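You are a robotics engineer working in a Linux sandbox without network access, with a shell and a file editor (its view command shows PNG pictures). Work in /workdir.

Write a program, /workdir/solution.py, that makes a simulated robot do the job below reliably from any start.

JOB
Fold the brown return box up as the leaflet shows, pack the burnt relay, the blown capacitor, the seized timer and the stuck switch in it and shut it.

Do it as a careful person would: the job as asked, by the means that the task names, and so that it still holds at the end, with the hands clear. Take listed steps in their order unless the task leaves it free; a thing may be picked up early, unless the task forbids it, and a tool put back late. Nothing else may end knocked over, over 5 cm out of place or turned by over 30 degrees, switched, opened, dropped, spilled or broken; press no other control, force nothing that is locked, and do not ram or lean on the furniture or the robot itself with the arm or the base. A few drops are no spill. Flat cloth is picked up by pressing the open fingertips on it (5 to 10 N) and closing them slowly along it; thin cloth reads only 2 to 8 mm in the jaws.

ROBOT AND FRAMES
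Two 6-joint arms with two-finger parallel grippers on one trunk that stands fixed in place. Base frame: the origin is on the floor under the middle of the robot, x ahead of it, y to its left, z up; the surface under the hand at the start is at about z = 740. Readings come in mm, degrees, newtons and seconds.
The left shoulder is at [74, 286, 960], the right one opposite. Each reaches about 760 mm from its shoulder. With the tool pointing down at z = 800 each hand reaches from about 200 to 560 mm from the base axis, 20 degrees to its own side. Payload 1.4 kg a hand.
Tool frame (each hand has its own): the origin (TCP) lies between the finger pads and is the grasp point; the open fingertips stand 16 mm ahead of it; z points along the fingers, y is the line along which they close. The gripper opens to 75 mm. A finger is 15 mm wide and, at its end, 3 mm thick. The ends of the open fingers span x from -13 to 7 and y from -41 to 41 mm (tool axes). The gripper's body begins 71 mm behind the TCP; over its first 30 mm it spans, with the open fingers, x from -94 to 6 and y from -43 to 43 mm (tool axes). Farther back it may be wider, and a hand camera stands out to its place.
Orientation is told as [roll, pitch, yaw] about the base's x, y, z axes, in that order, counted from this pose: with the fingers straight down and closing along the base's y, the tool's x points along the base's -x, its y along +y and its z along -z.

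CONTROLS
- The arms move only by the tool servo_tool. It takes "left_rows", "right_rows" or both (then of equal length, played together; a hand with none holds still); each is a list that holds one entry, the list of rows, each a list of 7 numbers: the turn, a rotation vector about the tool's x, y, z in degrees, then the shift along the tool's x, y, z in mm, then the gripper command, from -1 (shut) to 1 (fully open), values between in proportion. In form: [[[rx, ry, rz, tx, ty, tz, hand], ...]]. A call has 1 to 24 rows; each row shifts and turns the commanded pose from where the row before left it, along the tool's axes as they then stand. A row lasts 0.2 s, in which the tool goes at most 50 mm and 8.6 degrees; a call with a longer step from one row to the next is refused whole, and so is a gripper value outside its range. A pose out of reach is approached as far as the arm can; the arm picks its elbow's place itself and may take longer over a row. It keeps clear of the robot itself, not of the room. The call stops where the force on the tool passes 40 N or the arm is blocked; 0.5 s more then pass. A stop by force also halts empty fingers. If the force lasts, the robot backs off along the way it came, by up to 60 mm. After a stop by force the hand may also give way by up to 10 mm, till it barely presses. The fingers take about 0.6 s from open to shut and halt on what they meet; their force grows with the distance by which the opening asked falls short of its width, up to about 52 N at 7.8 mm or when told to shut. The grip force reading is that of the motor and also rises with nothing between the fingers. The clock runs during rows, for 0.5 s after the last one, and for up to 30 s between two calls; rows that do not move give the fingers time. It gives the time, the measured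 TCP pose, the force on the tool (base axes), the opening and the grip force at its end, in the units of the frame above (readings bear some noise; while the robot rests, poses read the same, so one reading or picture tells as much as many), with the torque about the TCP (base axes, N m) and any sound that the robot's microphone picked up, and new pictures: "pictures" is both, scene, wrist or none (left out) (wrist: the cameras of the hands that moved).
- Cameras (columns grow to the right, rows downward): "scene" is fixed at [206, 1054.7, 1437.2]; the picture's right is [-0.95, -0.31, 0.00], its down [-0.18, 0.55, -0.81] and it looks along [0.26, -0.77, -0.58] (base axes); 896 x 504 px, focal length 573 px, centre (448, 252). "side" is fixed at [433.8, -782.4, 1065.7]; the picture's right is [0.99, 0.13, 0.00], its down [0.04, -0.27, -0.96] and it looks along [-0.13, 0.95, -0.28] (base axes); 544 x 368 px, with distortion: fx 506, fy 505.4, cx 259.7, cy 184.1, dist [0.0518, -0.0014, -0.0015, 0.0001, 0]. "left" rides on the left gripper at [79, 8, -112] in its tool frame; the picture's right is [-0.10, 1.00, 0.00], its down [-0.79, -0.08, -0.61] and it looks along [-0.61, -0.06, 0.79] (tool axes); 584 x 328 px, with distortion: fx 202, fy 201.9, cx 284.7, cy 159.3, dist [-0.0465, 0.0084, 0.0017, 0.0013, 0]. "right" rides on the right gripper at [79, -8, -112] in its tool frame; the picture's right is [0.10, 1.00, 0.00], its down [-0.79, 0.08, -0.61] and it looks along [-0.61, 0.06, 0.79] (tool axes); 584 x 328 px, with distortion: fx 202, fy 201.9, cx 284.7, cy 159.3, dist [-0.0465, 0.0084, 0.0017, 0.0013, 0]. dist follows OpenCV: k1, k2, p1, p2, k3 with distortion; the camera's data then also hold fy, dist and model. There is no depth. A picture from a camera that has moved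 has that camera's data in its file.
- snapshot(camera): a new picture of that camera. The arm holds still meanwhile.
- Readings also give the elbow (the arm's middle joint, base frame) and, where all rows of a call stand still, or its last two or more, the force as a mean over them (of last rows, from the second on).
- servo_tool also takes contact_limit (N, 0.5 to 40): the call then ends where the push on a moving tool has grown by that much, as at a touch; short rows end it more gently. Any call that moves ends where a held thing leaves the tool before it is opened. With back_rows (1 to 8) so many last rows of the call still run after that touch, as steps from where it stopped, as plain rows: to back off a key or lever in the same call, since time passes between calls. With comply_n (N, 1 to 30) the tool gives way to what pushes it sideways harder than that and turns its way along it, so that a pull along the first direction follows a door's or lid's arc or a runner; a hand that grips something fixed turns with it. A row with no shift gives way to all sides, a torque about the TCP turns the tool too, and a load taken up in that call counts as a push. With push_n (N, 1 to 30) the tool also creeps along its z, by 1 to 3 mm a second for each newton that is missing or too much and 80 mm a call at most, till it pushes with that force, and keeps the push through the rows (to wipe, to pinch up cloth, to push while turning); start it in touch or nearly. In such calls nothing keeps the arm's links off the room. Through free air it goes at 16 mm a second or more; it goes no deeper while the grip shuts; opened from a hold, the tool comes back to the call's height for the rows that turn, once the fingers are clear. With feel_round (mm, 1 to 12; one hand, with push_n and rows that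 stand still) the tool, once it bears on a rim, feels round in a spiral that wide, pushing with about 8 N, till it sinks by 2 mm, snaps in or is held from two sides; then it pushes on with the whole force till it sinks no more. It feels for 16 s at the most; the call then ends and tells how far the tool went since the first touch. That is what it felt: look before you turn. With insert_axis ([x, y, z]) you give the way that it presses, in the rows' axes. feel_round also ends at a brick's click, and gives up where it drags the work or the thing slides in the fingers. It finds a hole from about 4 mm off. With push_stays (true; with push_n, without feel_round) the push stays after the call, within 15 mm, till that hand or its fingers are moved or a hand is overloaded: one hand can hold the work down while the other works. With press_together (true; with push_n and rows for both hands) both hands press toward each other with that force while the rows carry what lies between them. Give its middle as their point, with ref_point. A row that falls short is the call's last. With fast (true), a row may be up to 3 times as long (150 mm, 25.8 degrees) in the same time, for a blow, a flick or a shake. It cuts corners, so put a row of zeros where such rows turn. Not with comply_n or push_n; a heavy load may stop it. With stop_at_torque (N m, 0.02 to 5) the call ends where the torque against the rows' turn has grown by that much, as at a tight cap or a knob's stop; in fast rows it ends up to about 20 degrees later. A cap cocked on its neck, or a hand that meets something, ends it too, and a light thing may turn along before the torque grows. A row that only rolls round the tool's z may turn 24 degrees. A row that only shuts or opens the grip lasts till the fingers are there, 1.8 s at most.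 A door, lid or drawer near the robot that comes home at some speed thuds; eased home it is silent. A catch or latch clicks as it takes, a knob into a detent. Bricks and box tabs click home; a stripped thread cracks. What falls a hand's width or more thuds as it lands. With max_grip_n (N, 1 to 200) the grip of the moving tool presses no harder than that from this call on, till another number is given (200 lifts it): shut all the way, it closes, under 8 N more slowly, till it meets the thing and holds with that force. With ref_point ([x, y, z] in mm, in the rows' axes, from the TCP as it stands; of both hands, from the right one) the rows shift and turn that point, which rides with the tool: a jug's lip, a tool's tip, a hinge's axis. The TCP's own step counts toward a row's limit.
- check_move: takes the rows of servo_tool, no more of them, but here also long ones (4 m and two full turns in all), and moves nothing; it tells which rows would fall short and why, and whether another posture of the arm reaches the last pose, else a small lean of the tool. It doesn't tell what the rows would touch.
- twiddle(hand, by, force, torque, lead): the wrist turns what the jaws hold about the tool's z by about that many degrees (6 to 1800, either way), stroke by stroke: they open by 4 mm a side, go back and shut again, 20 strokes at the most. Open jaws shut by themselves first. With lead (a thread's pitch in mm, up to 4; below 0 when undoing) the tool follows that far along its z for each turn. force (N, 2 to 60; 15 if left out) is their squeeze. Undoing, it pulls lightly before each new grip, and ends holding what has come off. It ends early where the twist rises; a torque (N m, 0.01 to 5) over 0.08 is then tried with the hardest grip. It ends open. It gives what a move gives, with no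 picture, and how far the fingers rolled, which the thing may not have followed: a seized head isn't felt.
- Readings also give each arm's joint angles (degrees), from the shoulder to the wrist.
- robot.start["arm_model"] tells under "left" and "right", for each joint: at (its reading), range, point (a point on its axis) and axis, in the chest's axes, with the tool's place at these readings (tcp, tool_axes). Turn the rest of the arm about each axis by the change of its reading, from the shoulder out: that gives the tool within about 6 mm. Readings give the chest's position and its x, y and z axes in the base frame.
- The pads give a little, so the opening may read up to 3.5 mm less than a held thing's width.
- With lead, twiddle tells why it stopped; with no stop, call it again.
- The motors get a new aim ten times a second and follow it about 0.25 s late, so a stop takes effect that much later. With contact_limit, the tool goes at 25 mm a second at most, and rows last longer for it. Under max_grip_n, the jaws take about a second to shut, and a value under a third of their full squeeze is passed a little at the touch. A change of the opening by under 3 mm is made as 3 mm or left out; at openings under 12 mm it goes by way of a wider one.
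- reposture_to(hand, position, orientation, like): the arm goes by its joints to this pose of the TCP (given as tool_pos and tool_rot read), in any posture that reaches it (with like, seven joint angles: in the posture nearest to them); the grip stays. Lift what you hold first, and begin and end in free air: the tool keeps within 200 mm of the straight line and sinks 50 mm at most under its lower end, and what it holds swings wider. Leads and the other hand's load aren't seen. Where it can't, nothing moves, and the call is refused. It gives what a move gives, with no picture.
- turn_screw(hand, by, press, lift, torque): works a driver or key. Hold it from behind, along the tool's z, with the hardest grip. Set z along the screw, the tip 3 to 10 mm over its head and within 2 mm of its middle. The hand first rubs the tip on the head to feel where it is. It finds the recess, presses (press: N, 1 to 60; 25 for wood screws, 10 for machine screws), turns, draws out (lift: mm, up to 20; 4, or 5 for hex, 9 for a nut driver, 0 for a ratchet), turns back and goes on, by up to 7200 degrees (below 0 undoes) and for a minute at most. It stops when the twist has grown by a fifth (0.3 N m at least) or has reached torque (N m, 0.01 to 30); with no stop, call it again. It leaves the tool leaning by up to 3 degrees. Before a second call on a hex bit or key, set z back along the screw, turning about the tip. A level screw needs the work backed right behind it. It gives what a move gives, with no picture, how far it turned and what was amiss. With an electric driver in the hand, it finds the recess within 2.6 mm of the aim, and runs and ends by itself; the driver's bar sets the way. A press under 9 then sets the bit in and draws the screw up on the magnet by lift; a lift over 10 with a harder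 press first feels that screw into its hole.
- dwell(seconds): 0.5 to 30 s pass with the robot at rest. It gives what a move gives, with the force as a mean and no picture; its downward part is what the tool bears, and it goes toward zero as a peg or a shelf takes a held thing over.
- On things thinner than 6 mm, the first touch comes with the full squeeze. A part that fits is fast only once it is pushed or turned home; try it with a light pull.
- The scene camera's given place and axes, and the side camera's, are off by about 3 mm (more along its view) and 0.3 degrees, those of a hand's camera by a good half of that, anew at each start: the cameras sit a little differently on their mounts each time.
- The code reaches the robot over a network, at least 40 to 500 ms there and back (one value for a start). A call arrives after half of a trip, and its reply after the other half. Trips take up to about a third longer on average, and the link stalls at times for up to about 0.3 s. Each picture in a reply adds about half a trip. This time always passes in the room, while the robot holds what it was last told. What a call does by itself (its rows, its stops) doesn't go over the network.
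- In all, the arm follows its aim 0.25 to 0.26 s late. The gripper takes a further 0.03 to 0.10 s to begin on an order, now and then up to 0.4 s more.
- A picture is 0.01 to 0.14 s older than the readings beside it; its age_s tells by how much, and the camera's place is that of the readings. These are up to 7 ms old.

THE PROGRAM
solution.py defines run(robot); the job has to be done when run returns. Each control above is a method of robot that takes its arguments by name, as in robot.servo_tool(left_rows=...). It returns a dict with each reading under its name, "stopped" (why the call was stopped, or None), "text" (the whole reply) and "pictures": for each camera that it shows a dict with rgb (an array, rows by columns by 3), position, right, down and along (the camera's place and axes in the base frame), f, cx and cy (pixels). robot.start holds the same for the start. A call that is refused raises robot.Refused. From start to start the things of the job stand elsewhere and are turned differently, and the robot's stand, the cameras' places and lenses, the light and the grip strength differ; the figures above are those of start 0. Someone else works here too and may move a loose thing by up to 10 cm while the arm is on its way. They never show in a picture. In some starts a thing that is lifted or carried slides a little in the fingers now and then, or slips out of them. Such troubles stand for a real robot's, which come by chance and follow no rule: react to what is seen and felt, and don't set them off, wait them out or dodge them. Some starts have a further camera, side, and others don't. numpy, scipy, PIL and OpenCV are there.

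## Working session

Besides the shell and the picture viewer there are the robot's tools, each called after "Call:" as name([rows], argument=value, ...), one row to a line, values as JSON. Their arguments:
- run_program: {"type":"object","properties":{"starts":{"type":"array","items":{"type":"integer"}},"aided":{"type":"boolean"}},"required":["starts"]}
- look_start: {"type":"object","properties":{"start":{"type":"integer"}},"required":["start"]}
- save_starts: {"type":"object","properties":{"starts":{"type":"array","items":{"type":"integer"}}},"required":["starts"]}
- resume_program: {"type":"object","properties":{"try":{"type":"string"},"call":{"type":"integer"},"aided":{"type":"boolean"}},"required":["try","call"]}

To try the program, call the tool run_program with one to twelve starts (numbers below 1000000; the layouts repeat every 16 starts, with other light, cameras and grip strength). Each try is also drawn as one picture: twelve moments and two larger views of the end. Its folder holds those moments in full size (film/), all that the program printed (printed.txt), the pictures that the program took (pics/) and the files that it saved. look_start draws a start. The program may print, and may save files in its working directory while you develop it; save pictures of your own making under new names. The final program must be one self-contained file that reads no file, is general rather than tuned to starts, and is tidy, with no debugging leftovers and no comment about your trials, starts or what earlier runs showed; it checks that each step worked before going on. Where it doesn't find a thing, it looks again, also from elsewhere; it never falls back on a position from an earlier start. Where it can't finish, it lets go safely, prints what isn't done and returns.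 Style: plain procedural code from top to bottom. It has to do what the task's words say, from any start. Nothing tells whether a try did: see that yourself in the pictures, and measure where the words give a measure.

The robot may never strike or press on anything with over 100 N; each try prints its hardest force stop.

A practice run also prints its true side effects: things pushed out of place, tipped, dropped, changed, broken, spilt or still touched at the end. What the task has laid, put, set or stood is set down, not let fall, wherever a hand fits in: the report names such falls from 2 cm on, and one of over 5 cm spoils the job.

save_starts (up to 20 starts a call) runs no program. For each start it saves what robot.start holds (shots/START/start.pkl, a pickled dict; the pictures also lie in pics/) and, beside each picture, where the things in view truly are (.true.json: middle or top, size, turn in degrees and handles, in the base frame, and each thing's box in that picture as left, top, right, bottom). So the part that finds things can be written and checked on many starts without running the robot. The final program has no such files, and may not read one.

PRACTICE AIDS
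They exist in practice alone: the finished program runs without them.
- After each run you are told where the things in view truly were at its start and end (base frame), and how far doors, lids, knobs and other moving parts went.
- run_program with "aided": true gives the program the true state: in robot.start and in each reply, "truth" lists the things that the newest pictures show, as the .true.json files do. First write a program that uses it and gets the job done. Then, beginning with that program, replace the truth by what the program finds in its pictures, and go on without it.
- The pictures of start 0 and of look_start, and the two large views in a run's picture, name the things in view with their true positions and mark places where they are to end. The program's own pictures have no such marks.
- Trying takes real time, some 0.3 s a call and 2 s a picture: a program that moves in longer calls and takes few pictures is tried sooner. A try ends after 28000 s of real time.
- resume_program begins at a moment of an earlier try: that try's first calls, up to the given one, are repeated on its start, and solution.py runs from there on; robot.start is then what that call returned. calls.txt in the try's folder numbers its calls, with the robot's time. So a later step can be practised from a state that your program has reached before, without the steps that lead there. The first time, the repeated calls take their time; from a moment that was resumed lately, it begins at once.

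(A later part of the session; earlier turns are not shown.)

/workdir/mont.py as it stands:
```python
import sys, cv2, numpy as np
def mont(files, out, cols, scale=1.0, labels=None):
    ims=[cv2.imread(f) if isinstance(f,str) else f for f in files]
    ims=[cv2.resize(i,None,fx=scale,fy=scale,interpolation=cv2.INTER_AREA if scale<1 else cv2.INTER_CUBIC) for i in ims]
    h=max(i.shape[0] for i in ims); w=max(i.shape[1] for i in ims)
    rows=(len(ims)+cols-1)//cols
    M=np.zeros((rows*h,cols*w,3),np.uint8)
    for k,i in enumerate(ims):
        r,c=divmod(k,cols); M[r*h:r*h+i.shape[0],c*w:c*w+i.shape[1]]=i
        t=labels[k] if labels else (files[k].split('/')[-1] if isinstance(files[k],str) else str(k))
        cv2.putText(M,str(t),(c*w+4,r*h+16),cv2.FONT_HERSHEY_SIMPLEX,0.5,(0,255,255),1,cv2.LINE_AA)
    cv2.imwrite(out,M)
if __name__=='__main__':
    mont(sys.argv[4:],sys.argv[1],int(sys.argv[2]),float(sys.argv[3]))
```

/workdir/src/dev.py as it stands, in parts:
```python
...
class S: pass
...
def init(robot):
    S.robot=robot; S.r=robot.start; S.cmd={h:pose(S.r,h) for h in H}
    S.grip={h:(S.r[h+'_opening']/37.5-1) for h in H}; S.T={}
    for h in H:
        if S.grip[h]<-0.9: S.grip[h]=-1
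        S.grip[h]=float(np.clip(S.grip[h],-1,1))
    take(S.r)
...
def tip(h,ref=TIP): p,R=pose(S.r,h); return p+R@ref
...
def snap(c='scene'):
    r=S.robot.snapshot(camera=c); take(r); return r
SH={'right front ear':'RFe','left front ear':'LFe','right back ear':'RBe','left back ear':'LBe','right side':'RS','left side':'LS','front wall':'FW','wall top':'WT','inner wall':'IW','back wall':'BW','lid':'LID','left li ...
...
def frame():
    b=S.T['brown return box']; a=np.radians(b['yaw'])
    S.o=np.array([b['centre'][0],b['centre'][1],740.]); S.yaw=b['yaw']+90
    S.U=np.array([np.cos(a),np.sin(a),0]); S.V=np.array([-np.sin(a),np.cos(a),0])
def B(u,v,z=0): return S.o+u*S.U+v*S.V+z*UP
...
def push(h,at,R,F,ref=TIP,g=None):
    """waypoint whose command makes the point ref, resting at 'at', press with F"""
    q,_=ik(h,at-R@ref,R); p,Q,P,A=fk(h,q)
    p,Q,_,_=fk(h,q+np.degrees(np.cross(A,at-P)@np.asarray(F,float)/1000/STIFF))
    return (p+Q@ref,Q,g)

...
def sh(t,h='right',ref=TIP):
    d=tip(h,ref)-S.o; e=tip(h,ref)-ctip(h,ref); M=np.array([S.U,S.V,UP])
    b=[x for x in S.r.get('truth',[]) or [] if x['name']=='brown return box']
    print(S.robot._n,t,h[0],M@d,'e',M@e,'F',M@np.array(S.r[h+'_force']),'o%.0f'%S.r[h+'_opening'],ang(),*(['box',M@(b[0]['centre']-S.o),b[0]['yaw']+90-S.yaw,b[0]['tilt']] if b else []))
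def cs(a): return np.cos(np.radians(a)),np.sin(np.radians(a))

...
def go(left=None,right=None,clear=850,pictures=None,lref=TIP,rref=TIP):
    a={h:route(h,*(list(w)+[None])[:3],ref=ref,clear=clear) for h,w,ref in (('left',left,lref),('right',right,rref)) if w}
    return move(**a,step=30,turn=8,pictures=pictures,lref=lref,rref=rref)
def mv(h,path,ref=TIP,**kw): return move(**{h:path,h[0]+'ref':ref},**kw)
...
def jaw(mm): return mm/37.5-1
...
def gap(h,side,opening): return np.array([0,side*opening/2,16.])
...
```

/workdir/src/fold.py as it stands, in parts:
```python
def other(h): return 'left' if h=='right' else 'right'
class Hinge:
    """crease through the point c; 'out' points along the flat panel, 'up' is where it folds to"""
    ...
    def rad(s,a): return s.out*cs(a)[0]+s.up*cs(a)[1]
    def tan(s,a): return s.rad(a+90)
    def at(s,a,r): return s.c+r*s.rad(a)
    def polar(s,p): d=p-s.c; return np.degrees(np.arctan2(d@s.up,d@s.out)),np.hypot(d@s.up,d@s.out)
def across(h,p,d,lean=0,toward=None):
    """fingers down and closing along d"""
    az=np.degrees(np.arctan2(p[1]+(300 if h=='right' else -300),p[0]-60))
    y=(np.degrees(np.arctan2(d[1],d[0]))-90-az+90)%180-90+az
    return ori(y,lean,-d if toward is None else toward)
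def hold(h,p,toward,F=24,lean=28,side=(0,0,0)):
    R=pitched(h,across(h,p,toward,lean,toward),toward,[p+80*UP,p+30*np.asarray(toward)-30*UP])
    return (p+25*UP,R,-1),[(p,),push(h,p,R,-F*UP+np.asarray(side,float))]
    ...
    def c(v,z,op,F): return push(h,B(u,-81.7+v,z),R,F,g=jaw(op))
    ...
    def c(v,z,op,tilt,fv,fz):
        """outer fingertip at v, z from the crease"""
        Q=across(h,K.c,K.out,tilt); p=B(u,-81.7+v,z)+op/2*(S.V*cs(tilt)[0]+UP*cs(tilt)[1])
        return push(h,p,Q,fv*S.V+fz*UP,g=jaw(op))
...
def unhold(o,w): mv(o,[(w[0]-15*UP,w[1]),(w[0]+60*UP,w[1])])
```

Call:
resume_program(try="028_start8", call=259, aided=true)

```text
start 8: the program ran to its end; ended at 717 s after 55 calls; force stops 0; side effects: none; picture: runs/032_start8/film.png
truly, at the start (base frame, mm): brown return box middle [312.0, 97.0, 741.0], turned -94.0 degrees; burnt relay middle [457.0, -112.0, 750.0], turned 40.0 degrees; brown return box inside top [314.0, 97.0, 743.0], turned -94.0 degrees; blown capacitor middle [372.0, -146.0, 750.0], turned 150.0 degrees; seized timer middle [378.0, -219.0, 751.0], turned -89.0 degrees; stuck switch middle [259.0, -134.0, 750.0], turned 139.0 degrees; brown return box left side middle [321.0, 213.0, 741.0], turned to 0.0 degrees (shut 90.0, open 0.0); brown return box back wall middle [418.0, 89.0, 741.0], turned to -0.0 degrees (shut 90.0, open 0.0); brown return box front wall middle [206.0, 106.0, 741.0], turned to -0.0 degrees (shut 90.0, open 0.0); brown return box right side middle [303.0, -18.0, 741.0], turned to 0.0 degrees (shut 90.0, open 0.0); brown return box wall top middle [178.0, 108.0, 741.0], turned to -0.0 degrees (shut 90.0, open 0.0); brown return box left back ear middle [426.0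, 205.0, 741.0], turned to 0.0 degrees (shut 90.0, open 0.0); brown return box left front ear middle [214.0, 221.0, 741.0], turned to -0.0 degrees (shut 90.0, open 0.0); brown return box inner wall middle [151.0, 110.0, 741.0], turned to -0.0 degrees (shut 90.0, open 0.0); brown return box right back ear middle [409.0, -26.0, 741.0], turned to 0.0 degrees (shut 90.0, open 0.0); brown return box right front ear middle [196.0, -10.0, 741.0], turned to -0.0 degrees (shut 90.0, open 0.0)
truly, at the end (base frame, mm): brown return box middle [309.0, -5.0, 742.0], turned -94.0 degrees; burnt relay middle [304.0, -444.0, 750.0], turned -35.0 degrees; brown return box inside top [310.0, -5.0, 743.0], turned -94.0 degrees; blown capacitor middle [381.0, -445.0, 750.0], turned 145.0 degrees; seized timer middle [469.0, -452.0, 751.0], turned 148.0 degrees; stuck switch middle [295.0, -361.0, 750.0], turned 153.0 degrees; brown return box left lid wing middle [526.0, 86.0, 742.0], turned to 0.2 degrees (shut 90.0, open 0.0); brown return box right back ear middle [390.0, -75.0, 766.0], turned to 74.1 degrees (shut 90.0, open 0.0); brown return box right lid wing middle [511.0, -125.0, 744.0], turned to 6.9 degrees (shut 90.0, open 0.0); brown return box lid middle [515.0, -20.0, 741.0], turned to 0.0 degrees (shut 90.0, open 0.0); brown return box back wall middle [415.0, -12.0, 742.0], turned to -0.0 degrees (shut 90.0, open 0.0); brown return box left back ear middle [393.0, 53.0, 766.0], turned to 86.8 degrees (shut 90.0, open 0.0); brown return box lid flap middle [612.0, -26.0, 742.0], turned to 0.5 degrees (shut 90.0, open 0.0); brown return box right side middle [302.0, -96.0, 766.0], turned to 90.9 degrees (shut 90.0, open 0.0); brown return box left side middle [315.0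, 86.0, 766.0], turned to 90.3 degrees (shut 90.0, open 0.0); brown return box wall top middle [230.0, 1.0, 791.0], turned to 90.0 degrees (shut 90.0, open 0.0)
truly, parts that move: brown return box left side turns from 90 (shut) to 0 (open) degrees: 0 at the start, 0 to 90.3 on the way, 90.3 at the end; brown return box back wall turns from 90 (shut) to 0 (open) degrees: -0 at the start, -0.9 to -0 on the way, -0 at the end; brown return box front wall turns from 90 (shut) to 0 (open) degrees: -0 at the start, -0 to 89.4 on the way, 89.4 at the end; brown return box right side turns from 90 (shut) to 0 (open) degrees: 0 at the start, 0 to 90.9 on the way, 90.9 at the end; brown return box wall top turns from 90 (shut) to 0 (open) degrees: -0 at the start, -0 to 90 on the way, 90 at the end; brown return box left back ear turns from 90 (shut) to 0 (open) degrees: 0 at the start, 0 to 87.1 on the way, 86.8 at the end; brown return box left front ear turns from 90 (shut) to 0 (open) degrees: -0 at the start, -0 to -0 on the way, -0 at the end; brown return box inner wall turns from 90 (shut) to 0 (open) degrees: -0 at the start, -0 to 89.2 on the way, 89.2 at the end
e [ 1.3 -1.4  4.2] F [0.3 1.3 0.3] o0 RBe=74 LBe=87 RS=91 LS=90 IW=89 RW=7 box [0. 0. 2.] 0.0 0
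   polar (np.float64(134.75110473680792), np.float64(58.187744245261236))
31 free r [136.2 187.5  53. ] e [ 0.4 -0.5 -1.6] F [-0.7  3.6 -0.8] o0 RBe=74 LBe=87 RS=91 LS=90 IW=89 RW=7 box [0. 0. 2.] 0.0 0
33 done l [-43.2 163.8  83.5] e [-3.2 -1.2 -4.5] F [-0.3 -1.4 -0.8] o0 RBe=74 LBe=87 RS=91 LS=90 WT=90 RW=7 box [0. 0. 2.] 0.0 0
   pitched right 0
35 hold r [ 43.2 162.4  -0.3] e [-37.2  38.1  78.1] F [ 3.8 -0.4 23.2] o0 RBe=74 LBe=87 RS=91 LS=90 IW=89 RW=7 box [0. 0. 2.] 0.0 0
38 engaged z0=740.6 l [-122.3  186.5    1.8] e [-71.5  -0.5   3.2] F [-8.7  5.2  3.5] o75 RBe=74 LBe=87 RS=91 LS=90 IW=89 RW=7 box [0. 0. 2.] 0.0 0
39 lifted l [-69.7 187.   27.2] e [-3.7 -0.2  0.6] F [ 2.2  3.1 -1. ] o75 RBe=74 LBe=87 RS=91 LS=90 IW=89 RW=7 box [0. 0. 2.] 0.0 0
   polar 122.57140871160846 31.56405912626109 35.6049579237682
40 rest l [-138.4  185.6   69.2] e [-1.3 -2.4  1.1] F [ 0.4 -2.5  0. ] o75 RBe=74 LBe=87 RS=91 LS=90 IW=89 RW=7 box [0. 0. 2.] 0.0 0
43 engaged z0=740.4 l [-121.8  185.     1.1] e [-71.1  -1.9   2.7] F [-11.3  -4.5   3.2] o75 RBe=74 LBe=87 RS=91 LS=90 IW=89 RW=7 box [0. 0. 2.] 0.0 0
44 lifted l [-68.1 183.4  23. ] e [-2.5 -3.8 -3.1] F [ 1.9  1.4 -1.3] o75 RBe=74 LBe=87 RS=91 LS=90 IW=89 RW=7 box [0. 0. 2.] 0.0 0
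   polar 129.38512200450958 29.24027137322341 35.12618423043921
45 rest l [-137.4  184.3   66.8] e [-0.3 -3.7 -1.4] F [-0.  -2.2  0.6] o75 RBe=74 LBe=87 RS=91 LS=90 IW=89 RW=7 box [0. 0. 2.] 0.0 0
48 engaged z0=741.3 l [-121.7  185.4    1.3] e [-71.   -1.5   2.1] F [-11.4  -3.9   1. ] o75 RBe=74 LBe=87 RS=91 LS=90 IW=89 RW=7 box [0. 0. 2.] 0.0 0
49 lifted l [-81.5 186.1  24.9] e [-15.8  -0.9  -2. ] F [ 2.   1.9 -0.6] o75 RBe=74 LBe=87 RS=91 LS=90 IW=89 RW=7 box [0. 0. 2.] 0.0 0
   polar 102.40216828997863 24.188465984571764 35.04797207844376
50 rest l [-137.3  186.4   70.5] e [-0.1 -1.6  2.3] F [-1.  -2.2  1.6] o75 RBe=74 LBe=87 RS=91 LS=90 IW=89 RW=7 box [0. 0. 2.] 0.0 0
   pitched left -8
53 peak l [-43.8 178.9  40.5] e [-2.  -0.7  2.8] F [-0.4 -0.5  0.3] o0 RBe=74 LBe=87 RS=91 LS=90 IW=89 RW=7 box [0. 0. 2.] 0.0 0
   polar (np.float64(137.7506469724264), np.float64(58.00146344041607))
54 free l [-136.4  186.5   51.7] e [-0.7 -1.5 -2.9] F [ 0.2  1.  -0.6] o0 RBe=74 LBe=87 RS=91 LS=90 IW=89 RW=7 box [0. 0. 2.] 0.0 0
56 done r [ 43.3 163.1  85.4] e [ 3.3 -1.9 -2.6] F [ 1.1 -3.7  0.3] o0 RBe=74 LBe=87 RS=91 LS=90 WT=90 RW=7 box [0. 0. 2.] 0.0 0
```

```bash
cd /workdir; cut -c1-150 runs/032_start8/printed.txt | head -24; ls runs/032_start8/pics | grep png | tail -28 | tr '\n' ' '
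```

```text
grip 2.3 24.1
[309.  -5. 740.] -4.0
   pitched left 0
12 hold l [-44.4 166.1   1.8] e [30.3 43.8 88.2] F [-2.7  0.  24.4] o0 RBe=74 LBe=87 RS=91 LS=90 IW=89 box [0. 0. 2.] 0.0 0
15 engaged z0=738.9 r [118.7 187.3  -0.5] e [66.  -4.7 -1. ] F [10.9 -3.7  1.3] o75 RBe=74 LBe=87 RS=91 LS=90 IW=89 box [0. 0. 2.] 0.0 0
16 lifted r [ 66.5 192.   25.4] e [ 3.4 -0.   1. ] F [ 1.3 -2.6 -0.1] o75 RBe=74 LBe=87 RS=91 LS=90 IW=89 box [0. 0. 2.] 0.0 0
   polar 127.25642611326053 33.38497211863767 32.01554127120836
17 rest r [136.5 185.5  65.5] e [-0.6 -2.5 -2.6] F [ 0.7 -0.9 -1.2] o75 RBe=74 LBe=87 RS=91 LS=90 IW=89 box [0. 0. 2.] 0.0 0
20 engaged z0=738.9 r [118.6 186.6  -0.2] e [65.9 -5.4 -0.7] F [8.2 3.3 1.2] o75 RBe=74 LBe=87 RS=91 LS=90 IW=89 box [0. 0. 2.] 0.0 0
21 lifted r [ 82.7 188.7  19.7] e [19.7 -3.3 -4.8] F [-1.7  2.2  0.3] o75 RBe=74 LBe=87 RS=91 LS=90 IW=89 RW=2 box [0. 0. 2.] 0.0 0
   polar 100.83801447726425 21.134882432344433 31.93508361218144
22 rest r [137.1 184.9  64.7] e [-0.  -3.1 -3.4] F [-0.1  0.5 -1.4] o75 RBe=74 LBe=87 RS=91 LS=90 IW=89 RW=2 box [0. 0. 2.] 0.0 0
25 engaged z0=739.0 r [118.5 187.3   0.1] e [65.7 -4.6 -0.4] F [10.  -0.9  0.6] o75 RBe=74 LBe=87 RS=91 LS=90 IW=89 RW=2 box [0. 0. 2.] 0.0 0
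26 lifted r [116.9 187.4  14.6] e [54.  -4.6 -9.8] F [ 7.6  1.  -1.7] o75 RBe=74 LBe=87 RS=91 LS=90 IW=89 RW=22 box [0. 0. 2.] 0.0 0
   polar 27.387092138602835 33.99740451375641 31.776897643383716
27 rest r [146.6 184.2  45. ] e [ 0.1 -3.8 -4.1] F [-0.   0.4 -0.8] o75 RBe=74 LBe=87 RS=91 LS=90 IW=89 RW=7 box [0. 0. 2.] 0.0 0
   pitched right 0
30 peak r [ 45.7 182.4  42.8] e [ 1.3 -1.4  4.2] F [0.3 1.3 0.3] o0 RBe=74 LBe=87 RS=91 LS=90 IW=89 RW=7 box [0. 0. 2.] 0.0 0
   polar (np.float64(134.75110473680792), np.float64(58.187744245261236))
31 free r [136.2 187.5  53. ] e [ 0.4 -0.5 -1.6] F [-0.7  3.6 -0.8] o0 RBe=74 LBe=87 RS=91 LS=90 IW=89 RW=7 box [0. 0. 2.] 0.0 0
33 done l [-43.2 163.8  83.5] e [-3.2 -1.2 -4.5] F [-0.3 -1.4 -0.8] o0 RBe=74 LBe=87 RS=91 LS=90 WT=90 RW=7 box [0. 0. 2.] 0.0 0
   pitched right 0
35 hold r [ 43.2 162.4  -0.3] e [-37.2  38.1  78.1] F [ 3.8 -0.4 23.2] o0 RBe=74 LBe=87 RS=91 LS=90 IW=89 RW=7 box [0. 0. 2.] 0.0 0
38 engaged z0=740.6 l [-122.3  186.5    1.8] e [-71.5  -0.5   3.2] F [-8.7  5.2  3.5] o75 RBe=74 LBe=87 RS=91 LS=90 IW=89 RW=7 box [0. 0. 2.] 0.0 0
317_scene.png 318_scene.png 325_scene.png 332_right.png 333_right.png 338_right.png 339_right.png 343_right.png 344_right.png 347_right.png 348_right.png 350_scene.png 356_left.png 357_left.png 361_left.png 362_left.png 367_left.png 368_left.png 371_left.png 372_left.png 374_scene.png 
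```

```bash
cd /workdir; cat > src/e9.py <<'E'
def now(k):
    for t in S.r.get('truth',[]) or []:
        if SH.get(t['name'][17:])==k: return t['now']
def run(robot):
    init(robot); snap(); frame()
    h,s,o='left',-1,'right'; L=42.3
    K=Hinge(B(s*86.7,192,1.5),s*S.U)
    w,path=hold(o,B(-s*50,165,3),s*S.U,F=28,side=6*s*S.U); go(**{o:w},clear=820); mv(o,path,step=10); sh('hold',o)
    for N,lean,op in ((20,10,30),(14,10,30)):
        R=across(h,K.at(0,L),K.out,lean); ref=gap(h,np.sign(R[:,1]@K.out),op); p=K.at(0,L+12)
        go(**{h:(p+20*UP,R,jaw(op)),h[0]+'ref':ref},clear=790)
        mv(h,[(p,),push(h,p,R,-3*UP,ref)],ref,step=8); z0=tip(h,ref)[2]; dz=(z0-K.c[2])*UP; e=K.at(0,L+2)+dz
        mv(h,[push(h,e,R,-3*K.out-3*UP,ref),push(h,e,R,-N*K.out-4*UP,ref)],ref,step=10,pictures='wrist'); sh('engaged z0=%.1f'%z0,h,ref)
        e=tip(h,ref)
        for z in (-1,1,2.5,4,5.5,7):
            mv(h,[push(h,e,R,-N*K.out+z*UP,ref)],ref,pictures='wrist'); a=now('LW'); d=tip(h,ref)-e
            print(N,z,'LW',a,'edge rise',None if a is None else round(L*cs(a)[1],1),'tip in/up',round(-d@K.out,1),round(d[2],1),'F',np.array(S.r[h+'_force'])@K.out,S.r[h+'_force'][2])
            if -d@K.out>12: break
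        mv(h,[(e+10*UP+5*K.out,R),(p+50*UP+10*K.out,R)],ref,step=15,pictures='wrist'); print('rest',now('LW'))
E
cat src/dev.py src/fold.py src/e9.py > solution.py; tail -1 runs/032_start8/calls.txt
```

```text
314 716.9 s snapshot
```

Call:
resume_program(try="032_start8", call=314, aided=true)

```text
start 8: the program ran to its end; ended at 745 s after 16 calls; force stops 0; side effects: return box lid is still touched; picture: runs/033_start8/film.png
truly, at the start (base frame, mm): brown return box middle [312.0, 97.0, 741.0], turned -94.0 degrees; burnt relay middle [457.0, -112.0, 750.0], turned 40.0 degrees; brown return box inside top [314.0, 97.0, 743.0], turned -94.0 degrees; blown capacitor middle [372.0, -146.0, 750.0], turned 150.0 degrees; seized timer middle [378.0, -219.0, 751.0], turned -89.0 degrees; stuck switch middle [259.0, -134.0, 750.0], turned 139.0 degrees; brown return box left side middle [321.0, 213.0, 741.0], turned to 0.0 degrees (shut 90.0, open 0.0); brown return box back wall middle [418.0, 89.0, 741.0], turned to -0.0 degrees (shut 90.0, open 0.0); brown return box front wall middle [206.0, 106.0, 741.0], turned to -0.0 degrees (shut 90.0, open 0.0); brown return box right side middle [303.0, -18.0, 741.0], turned to 0.0 degrees (shut 90.0, open 0.0); brown return box wall top middle [178.0, 108.0, 741.0], turned to -0.0 degrees (shut 90.0, open 0.0); brown return box left back ear middle [426.0, 205.0, 741.0], turned to 0.0 degrees (shut 90.0, open 0.0); brown return box left front ear middle [214.0, 221.0, 741.0], turned to -0.0 degrees (shut 90.0, open 0.0); brown return box inner wall middle [151.0, 110.0, 741.0], turned to -0.0 degrees (shut 90.0, open 0.0); brown return box right back ear middle [409.0, -26.0, 741.0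], turned to 0.0 degrees (shut 90.0, open 0.0); brown return box right front ear middle [196.0, -10.0, 741.0], turned to -0.0 degrees (shut 90.0, open 0.0)
truly, at the end (base frame, mm): brown return box middle [312.0, -5.0, 742.0], turned -97.0 degrees; burnt relay middle [304.0, -444.0, 750.0], turned -35.0 degrees; brown return box inside top [314.0, -5.0, 743.0], turned -97.0 degrees; blown capacitor middle [381.0, -445.0, 750.0], turned 145.0 degrees; seized timer middle [469.0, -452.0, 751.0], turned 148.0 degrees; stuck switch middle [295.0, -361.0, 750.0], turned 153.0 degrees; brown return box right lid wing middle [508.0, -136.0, 744.0], turned to 6.9 degrees (shut 90.0, open 0.0); brown return box lid middle [518.0, -31.0, 741.0], turned to 0.1 degrees (shut 90.0, open 0.0); brown return box right back ear middle [389.0, -80.0, 766.0], turned to 74.1 degrees (shut 90.0, open 0.0); brown return box left lid wing middle [534.0, 73.0, 742.0], turned to 1.5 degrees (shut 90.0, open 0.0); brown return box back wall middle [418.0, -18.0, 741.0], turned to -0.1 degrees (shut 90.0, open 0.0); brown return box left back ear middle [400.0, 48.0, 766.0], turned to 86.8 degrees (shut 90.0, open 0.0); brown return box lid flap middle [614.0, -43.0, 742.0], turned to 0.5 degrees (shut 90.0, open 0.0); brown return box right side middle [301.0, -96.0, 766.0], turned to 90.9 degrees (shut 90.0, open 0.0); brown return box left side middle [324.0, 86.0, 766.0], turned to 90.3 degrees (shut 90.0, open 0.0); brown return box inner wall middle [238.0, 4.0, 766.0], turned to 89.2 degrees (shut 90.0, open 0.0)
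truly, parts that move: brown return box left side turns from 90 (shut) to 0 (open) degrees: 0 at the start, 0 to 90.3 on the way, 90.3 at the end; brown return box back wall turns from 90 (shut) to 0 (open) degrees: -0 at the start, -0.9 to -0 on the way, -0.1 at the end; brown return box front wall turns from 90 (shut) to 0 (open) degrees: -0 at the start, -0 to 89.4 on the way, 89.4 at the end; brown return box right side turns from 90 (shut) to 0 (open) degrees: 0 at the start, 0 to 90.9 on the way, 90.9 at the end; brown return box wall top turns from 90 (shut) to 0 (open) degrees: -0 at the start, -0 to 90 on the way, 90 at the end; brown return box left back ear turns from 90 (shut) to 0 (open) degrees: 0 at the start, 0 to 87.1 on the way, 86.8 at the end; brown return box left front ear turns from 90 (shut) to 0 (open) degrees: -0 at the start, -0 to -0 on the way, -0 at the end; brown return box inner wall turns from 90 (shut) to 0 (open) degrees: -0 at the start, -0 to 89.2 on the way, 89.2 at the end
   pitched right 0
4 hold r [ 47.7 163.3  -0.9] e [-41.5  44.7  86.1] F [ 5.  -0.8 24.7] o0 RBe=74 LBe=87 RS=91 LS=90 IW=89 RW=7 box [0. 0. 2.] 0.0 0
7 engaged z0=741.8 l [-115.5  191.6    3.3] e [-106.5   11.1  -14.7] F [-17.2  -2.6   1.7] o31 RBe=74 LBe=87 RS=91 LS=90 IW=89 RW=7 box [0. 0. 2.] -1.0 0
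20 -1 LW 0.1 edge rise 0.1 tip in/up 88.5 19.9 F 0.8622457863399875 1.8
rest 0.1
12 engaged z0=741.1 l [-111.   190.5    2.6] e [-65.5   4.6  -2.7] F [-12.1  -6.8   2.8] o31 RBe=74 LBe=87 RS=91 LS=90 IW=89 RW=7 box [-0.2  3.   2. ] -3.0 0
14 -1 LW 3.1 edge rise 2.3 tip in/up 2.0 3.7 F 12.083062583130284 -0.2
14 1 LW 5.1 edge rise 3.8 tip in/up 2.4 4.6 F 14.675361869762245 0.1
14 2.5 LW 7.0 edge rise 5.2 tip in/up 2.7 6.2 F 15.410632283600389 -0.3
14 4 LW 1.5 edge rise 1.1 tip in/up 90.6 36.7 F -4.075377689294664 1.0
rest 1.5
```

```bash
cd /workdir; ls runs/033_start8/pics | grep png | tr '\n' ' '; python3 - <<'E'
import cv2,glob,numpy as np
from mont import mont
fs=sorted(glob.glob('runs/033_start8/pics/*left.png'))
ims=[]
for f in [fs[i] for i in (0,2,3,4,6,8)]:
    i=cv2.imread(f)[85:185,220:360]; i=(255*(i/255.)**0.6).astype(np.uint8); ims.append(i)
mont(ims,'v/a.png',3,3.2)
E
```

```text
376_scene.png 377_scene.png 382_left.png 383_left.png 384_left.png 387_left.png 388_left.png 389_left.png 390_left.png 391_left.png 392_left.png 
```

View /workdir/v/a.png

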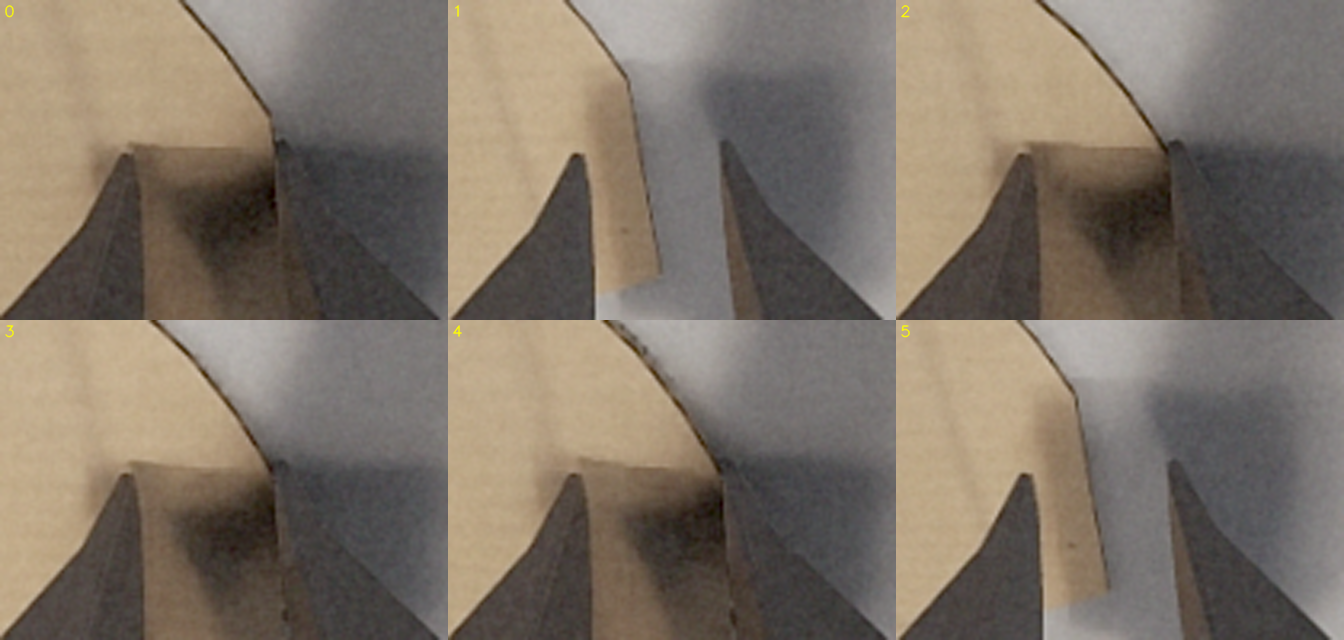

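```bash
cd /workdir; sed -i 's/for N,lean,op in ((20,10,30),(14,10,30)):/for N,lean,op in ((10,18,60),):/; s/B(s\*86.7,192,1.5)/B(s*86.7,202,1.5)/; s/for z in (-1,1,2.5,4,5.5,7):/for z in (-1,1,2.5,4,5.5,7,9,11):/' src/e9.py; cat src/dev.py src/fold.py src/e9.py > solution.py
```

```text
(no output)
```

Call:
resume_program(try="032_start8", call=314, aided=true)

```text
start 8: the program ran to its end; ended at 733 s after 10 calls; force stops 0; side effects: return box lid is still touched; picture: runs/034_start8/film.png
truly, at the start (base frame, mm): brown return box middle [312.0, 97.0, 741.0], turned -94.0 degrees; burnt relay middle [457.0, -112.0, 750.0], turned 40.0 degrees; brown return box inside top [314.0, 97.0, 743.0], turned -94.0 degrees; blown capacitor middle [372.0, -146.0, 750.0], turned 150.0 degrees; seized timer middle [378.0, -219.0, 751.0], turned -89.0 degrees; stuck switch middle [259.0, -134.0, 750.0], turned 139.0 degrees; brown return box left side middle [321.0, 213.0, 741.0], turned to 0.0 degrees (shut 90.0, open 0.0); brown return box back wall middle [418.0, 89.0, 741.0], turned to -0.0 degrees (shut 90.0, open 0.0); brown return box front wall middle [206.0, 106.0, 741.0], turned to -0.0 degrees (shut 90.0, open 0.0); brown return box right side middle [303.0, -18.0, 741.0], turned to 0.0 degrees (shut 90.0, open 0.0); brown return box wall top middle [178.0, 108.0, 741.0], turned to -0.0 degrees (shut 90.0, open 0.0); brown return box left back ear middle [426.0, 205.0, 741.0], turned to 0.0 degrees (shut 90.0, open 0.0); brown return box left front ear middle [214.0, 221.0, 741.0], turned to -0.0 degrees (shut 90.0, open 0.0); brown return box inner wall middle [151.0, 110.0, 741.0], turned to -0.0 degrees (shut 90.0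, open 0.0); brown return box right back ear middle [409.0, -26.0, 741.0], turned to 0.0 degrees (shut 90.0, open 0.0); brown return box right front ear middle [196.0, -10.0, 741.0], turned to -0.0 degrees (shut 90.0, open 0.0)
truly, at the end (base frame, mm): brown return box middle [309.0, -5.0, 742.0], turned -94.0 degrees; burnt relay middle [304.0, -444.0, 750.0], turned -35.0 degrees; brown return box inside top [310.0, -5.0, 743.0], turned -94.0 degrees; blown capacitor middle [381.0, -445.0, 750.0], turned 145.0 degrees; seized timer middle [469.0, -452.0, 751.0], turned 148.0 degrees; stuck switch middle [295.0, -361.0, 750.0], turned 153.0 degrees; brown return box right lid wing middle [511.0, -125.0, 744.0], turned to 6.9 degrees (shut 90.0, open 0.0); brown return box left lid wing middle [526.0, 86.0, 742.0], turned to 2.1 degrees (shut 90.0, open 0.0); brown return box lid middle [515.0, -19.0, 741.0], turned to 0.1 degrees (shut 90.0, open 0.0); brown return box right back ear middle [390.0, -75.0, 766.0], turned to 74.1 degrees (shut 90.0, open 0.0); brown return box back wall middle [415.0, -12.0, 741.0], turned to -0.1 degrees (shut 90.0, open 0.0); brown return box left back ear middle [393.0, 53.0, 766.0], turned to 86.8 degrees (shut 90.0, open 0.0); brown return box lid flap middle [612.0, -26.0, 742.0], turned to 0.5 degrees (shut 90.0, open 0.0); brown return box right side middle [302.0, -96.0, 766.0], turned to 90.9 degrees (shut 90.0, open 0.0); brown return box left side middle [315.0, 86.0, 766.0], turned to 90.3 degrees (shut 90.0, open 0.0); brown return box inner wall middle [234.0, 0.0, 766.0], turned to 89.2 degrees (shut 90.0, open 0.0)
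truly, parts that move: brown return box left side turns from 90 (shut) to 0 (open) degrees: 0 at the start, 0 to 90.3 on the way, 90.3 at the end; brown return box back wall turns from 90 (shut) to 0 (open) degrees: -0 at the start, -0.1 to -0 on the way, -0.1 at the end; brown return box front wall turns from 90 (shut) to 0 (open) degrees: -0 at the start, -0 to -0 on the way, -0 at the end; brown return box right side turns from 90 (shut) to 0 (open) degrees: 0 at the start, 0 to 90.9 on the way, 90.9 at the end; brown return box wall top turns from 90 (shut) to 0 (open) degrees: -0 at the start, -0 to 90 on the way, 90 at the end; brown return box left back ear turns from 90 (shut) to 0 (open) degrees: 0 at the start, 0 to 86.8 on the way, 86.8 at the end; brown return box left front ear turns from 90 (shut) to 0 (open) degrees: -0 at the start, -0 to -0 on the way, -0 at the end; brown return box inner wall turns from 90 (shut) to 0 (open) degrees: -0 at the start, -0 to 89.2 on the way, 89.2 at the end
   pitched right 0
4 hold r [ 47.9 163.2  -0.9] e [-41.3  44.7  86.1] F [ 5.2  0.6 24.2] o0 RBe=74 LBe=87 RS=91 LS=90 IW=89 RW=7 box [0. 0. 2.] 0.0 0
7 engaged z0=742.3 l [-122.5  199.3    3.3] e [-50.9   3.9   2.7] F [-9.9 -5.6  2.4] o60 RBe=74 LBe=87 RS=91 LS=90 IW=89 RW=7 box [0. 0. 2.] 0.0 0
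10 -1 LW 0.1 edge rise 0.1 tip in/up 1.2 1.2 F 8.624369302308754 0.5
10 1 LW 4.0 edge rise 3.0 tip in/up 1.0 3.2 F 10.573495310732346 -1.0
10 2.5 LW 2.1 edge rise 1.6 tip in/up 66.4 26.6 F -1.9198096991635258 -0.3
rest 2.1
```

```bash
cd /workdir; sed -n 58,68p runs/013_start8/calls.txt; cat >> src/fold.py <<'E'
def tilt(h,K,L,N=6,lean=16,top=38,op=70,pics=None):
    R=across(h,K.at(0,L),K.out,lean); ref=gap(h,np.sign(R[:,1]@K.out),op); p=K.at(0,L+12)
    go(**{h:(p+20*UP,R,jaw(op)),h[0]+'ref':ref},clear=790)
    mv(h,[(p,),push(h,p,R,-3*UP,ref)],ref,step=8); z0=tip(h,ref)[2]; dz=(z0-K.c[2])*UP; e=K.at(0,L)+dz
    mv(h,[push(h,e,R,-3*K.out-4*UP,ref),push(h,e,R,-N*K.out-4*UP,ref)],ref,step=10); sh('engaged z0=%.1f'%z0,h,ref)
    r=(tip(h,ref)-K.c)@K.out
    def w(a): return push(h,K.at(a,r)+dz,R,-N*K.rad(a)+1.0*K.tan(a),ref)
    for A in ((0,3,6,10),(15,20,25),(30,34,top)):
        mv(h,[w(a) for a in A],ref,step=12,pictures=pics); sh('lifted',h,ref); a,r1=K.polar(tip(h,ref)-dz); print('   polar %.1f %.1f %.1f'%(a,r1,r))
        if r1<r-15: break
    b=A[-1]
    mv(h,[push(h,K.at(c,r)+dz,R,-0.6*N*K.rad(c),ref) for c in np.linspace(b,3,6)]+[(K.at(2,L+20)+dz,R),(K.at(2,L+20)+30*UP,R)],ref,step=15,pictures=pics); sh('rest',h,ref)
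    return r1>r-15
E
cat > src/e9.py <<'E'
def run(robot):
    init(robot); snap(); frame()
    for h,s in (('right',1),('left',-1)):
        o=other(h); K=Hinge(B(-s*91.5,40,1.5),s*S.U)
        w,path=hold(o,B(-s*118,40,3),s*S.U,F=20,lean=35,side=3*s*S.U); go(**{o:w},clear=820); mv(o,path,step=10); sh('hold',o)
        tilt(h,K,232,pics='both')
        unhold(o,w); snap(); sh('done',o); frame()
E
cat src/dev.py src/fold.py src/e9.py > solution.py
```

```text
58 121.2 s servo_tool
59 121.5 s snapshot
60 123.3 s servo_tool
61 126.3 s servo_tool
62 129.8 s servo_tool
63 133.3 s servo_tool
64 135.7 s servo_tool
65 138.9 s servo_tool
66 140.8 s servo_tool
67 142.2 s servo_tool
68 145.0 s servo_tool
```

Call:
resume_program(try="013_start8", call=64, aided=true)

```text
start 8: the program ran to its end; ended at 180 s after 23 calls; force stops 0; side effects: none; picture: runs/035_start8/film.png
truly, at the start (base frame, mm): brown return box middle [312.0, 97.0, 741.0], turned -94.0 degrees; burnt relay middle [457.0, -112.0, 750.0], turned 40.0 degrees; brown return box inside top [314.0, 97.0, 743.0], turned -94.0 degrees; blown capacitor middle [372.0, -146.0, 750.0], turned 150.0 degrees; seized timer middle [378.0, -219.0, 751.0], turned -89.0 degrees; stuck switch middle [259.0, -134.0, 750.0], turned 139.0 degrees; brown return box left side middle [321.0, 213.0, 741.0], turned to 0.0 degrees (shut 90.0, open 0.0); brown return box back wall middle [418.0, 89.0, 741.0], turned to -0.0 degrees (shut 90.0, open 0.0); brown return box front wall middle [206.0, 106.0, 741.0], turned to -0.0 degrees (shut 90.0, open 0.0); brown return box right side middle [303.0, -18.0, 741.0], turned to 0.0 degrees (shut 90.0, open 0.0); brown return box wall top middle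 [178.0, 108.0, 741.0], turned to -0.0 degrees (shut 90.0, open 0.0); brown return box left back ear middle [426.0, 205.0, 741.0], turned to 0.0 degrees (shut 90.0, open 0.0); brown return box left front ear middle [214.0, 221.0, 741.0], turned to -0.0 degrees (shut 90.0, open 0.0); brown return box inner wall middle [151.0, 110.0, 741.0], turned to -0.0 degrees (shut 90.0, open 0.0); brown return box right back ear middle [409.0, -26.0, 741.0], turned to 0.0 degrees (shut 90.0, open 0.0); brown return box right front ear middle [196.0, -10.0, 741.0], turned to -0.0 degrees (shut 90.0, open 0.0)
truly, at the end (base frame, mm): brown return box middle [423.0, 2.0, 742.0], turned -92.0 degrees; burnt relay middle [304.0, -444.0, 750.0], turned -35.0 degrees; brown return box inside top [424.0, 1.0, 743.0], turned -92.0 degrees; blown capacitor middle [381.0, -445.0, 750.0], turned 145.0 degrees; seized timer middle [469.0, -452.0, 751.0], turned 148.0 degrees; stuck switch middle [295.0, -361.0, 750.0], turned 153.0 degrees; brown return box left side middle [426.0, 118.0, 744.0], turned to 6.1 degrees (shut 90.0, open 0.0); brown return box left back ear middle [531.0, 114.0, 744.0], turned to 0.5 degrees (shut 90.0, open 0.0); brown return box right side middle [419.0, -114.0, 745.0], turned to 8.8 degrees (shut 90.0, open 0.0); brown return box right back ear middle [525.0, -117.0, 745.0], turned to 0.6 degrees (shut 90.0, open 0.0); brown return box left front ear middle [318.0, 120.0, 744.0], turned to 0.0 degrees (shut 90.0, open 0.0); brown return box back wall middle [529.0, -1.0, 741.0], turned to -0.0 degrees (shut 90.0, open 0.0); brown return box right front ear middle [312.0, -111.0, 745.0], turned to 0.4 degrees (shut 90.0, open 0.0); brown return box left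 lid wing middle [636.0, 102.0, 742.0], turned to 1.3 degrees (shut 90.0, open 0.0); brown return box right lid wing middle [630.0, -110.0, 742.0], turned to 1.4 degrees (shut 90.0, open 0.0); brown return box front wall middle [316.0, 4.0, 742.0], turned to 0.2 degrees (shut 90.0, open 0.0)
truly, parts that move: brown return box left side turns from 90 (shut) to 0 (open) degrees: 0 at the start, 0 to 20.9 on the way, 6.1 at the end; brown return box back wall turns from 90 (shut) to 0 (open) degrees: -0 at the start, -0 to 9.8 on the way, -0 at the end; brown return box front wall turns from 90 (shut) to 0 (open) degrees: -0 at the start, -0 to 1 on the way, 0.2 at the end; brown return box right side turns from 90 (shut) to 0 (open) degrees: 0 at the start, 0 to 33 on the way, 8.8 at the end; brown return box wall top turns from 90 (shut) to 0 (open) degrees: -0 at the start, -0 to -0 on the way, -0 at the end; brown return box left back ear turns from 90 (shut) to 0 (open) degrees: 0 at the start, 0 to 0.5 on the way, 0.5 at the end; brown return box left front ear turns from 90 (shut) to 0 (open) degrees: -0 at the start, -0 to -0 on the way, 0 at the end; brown return box inner wall turns from 90 (shut) to 0 (open) degrees: -0 at the start, -0 to -0 on the way, 0 at the end
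   pitched left 0
4 hold l [-117.4   38.6    3.1] e [27.9 26.6 67. ] F [-3.8 -0.2 22. ] o0  box [0. 0. 2.] 0.0 0
7 engaged z0=739.3 r [134.4  40.6   0. ] e [25.8  1.1  4.9] F [ 5.4 -1.   3.8] o70  box [0. 0. 2.] 0.0 0
8 lifted r [131.   40.7  35.9] e [36.3 -2.  -9.8] F [ 6.6 -0.3 -1. ] o70 RS=2 LS=8 BW=2 box [-1. -0. 14.] 0.0 8
   polar 9.3 225.5 225.9
9 lifted r [116.6  39.7  89.1] e [37.1 -1.3 -7.1] F [ 6.2 -3.6  0.1] o70 RS=5 LS=21 BW=6 LW=2 box [-6.  -0.1 35. ] 0.0 21
   polar 23.3 226.6 225.9
10 lifted r [ 62.   41.6 137.2] e [5.6 1.1 2.9] F [ 0.8 -2.7 -0.9] o70  box [1. 0. 2.] 0.0 0
   polar 41.9 206.4 225.9
11 rest r [163.9  37.7  38.1] e [ 3.5 -2.3 -2.2] F [-0.8 -0.   0.1] o70  box [1. 0. 2.] 0.0 0
13 done l [-117.4   36.2   82.3] e [ 0.6 -3.8 -5.7] F [-0.1 -0.4 -0.9] o0 LS=4 box [1. 0. 2.] 0.0 0
   pitched right 0
15 hold r [122.8  37.7  -0.9] e [-24.2  26.3  61.8] F [ 1.5  1.  20.2] o0 LS=4 box [0. 0. 2.] 0.0 0
18 engaged z0=741.4 l [-136.4   39.8    1.9] e [-28.    1.1   5.4] F [-6.9 -1.9  5.7] o71 LS=4 box [0. 0. 2.] 0.0 0
19 lifted l [-133.5   40.    32.9] e [-36.8  -1.9 -14.7] F [-5.8 -0.7 -0.5] o71 RS=6 LS=9 BW=2 box [ 0.  0. 11.] 0.0 6
   polar 8.0 227.2 227.9
20 lifted l [-118.6   39.5   88.2] e [-37.4  -1.  -10.5] F [-6.8 -4.1  0.4] o71 RS=19 LS=13 BW=5 RW=2 box [ 5.   0.1 33. ] 0.0 20
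   polar 22.4 227.3 227.9
21 lifted l [-92.1  39.6 135.6] e [-34.3  -0.6  -1.7] F [-5.6 -2.5  0.9] o70 RS=33 LS=13 BW=10 RW=4 box [15.  -0.7 53. ] 0.0 34
   polar 36.2 227.4 227.9
22 rest l [-161.1   36.5   31.8] e [-0.8 -3.5 -8.5] F [ 0.1 -0.2 -0.8] o70 RS=2 LS=6 RW=2 box [0. 0. 5.] 0.0 2
24 done r [122.1  37.2  85.5] e [ 4.1 -2.8 -2.5] F [ 0.2 -1.1 -0.9] o0 RS=9 LS=6 box [-1. -0.  2.] -1.0 0
```

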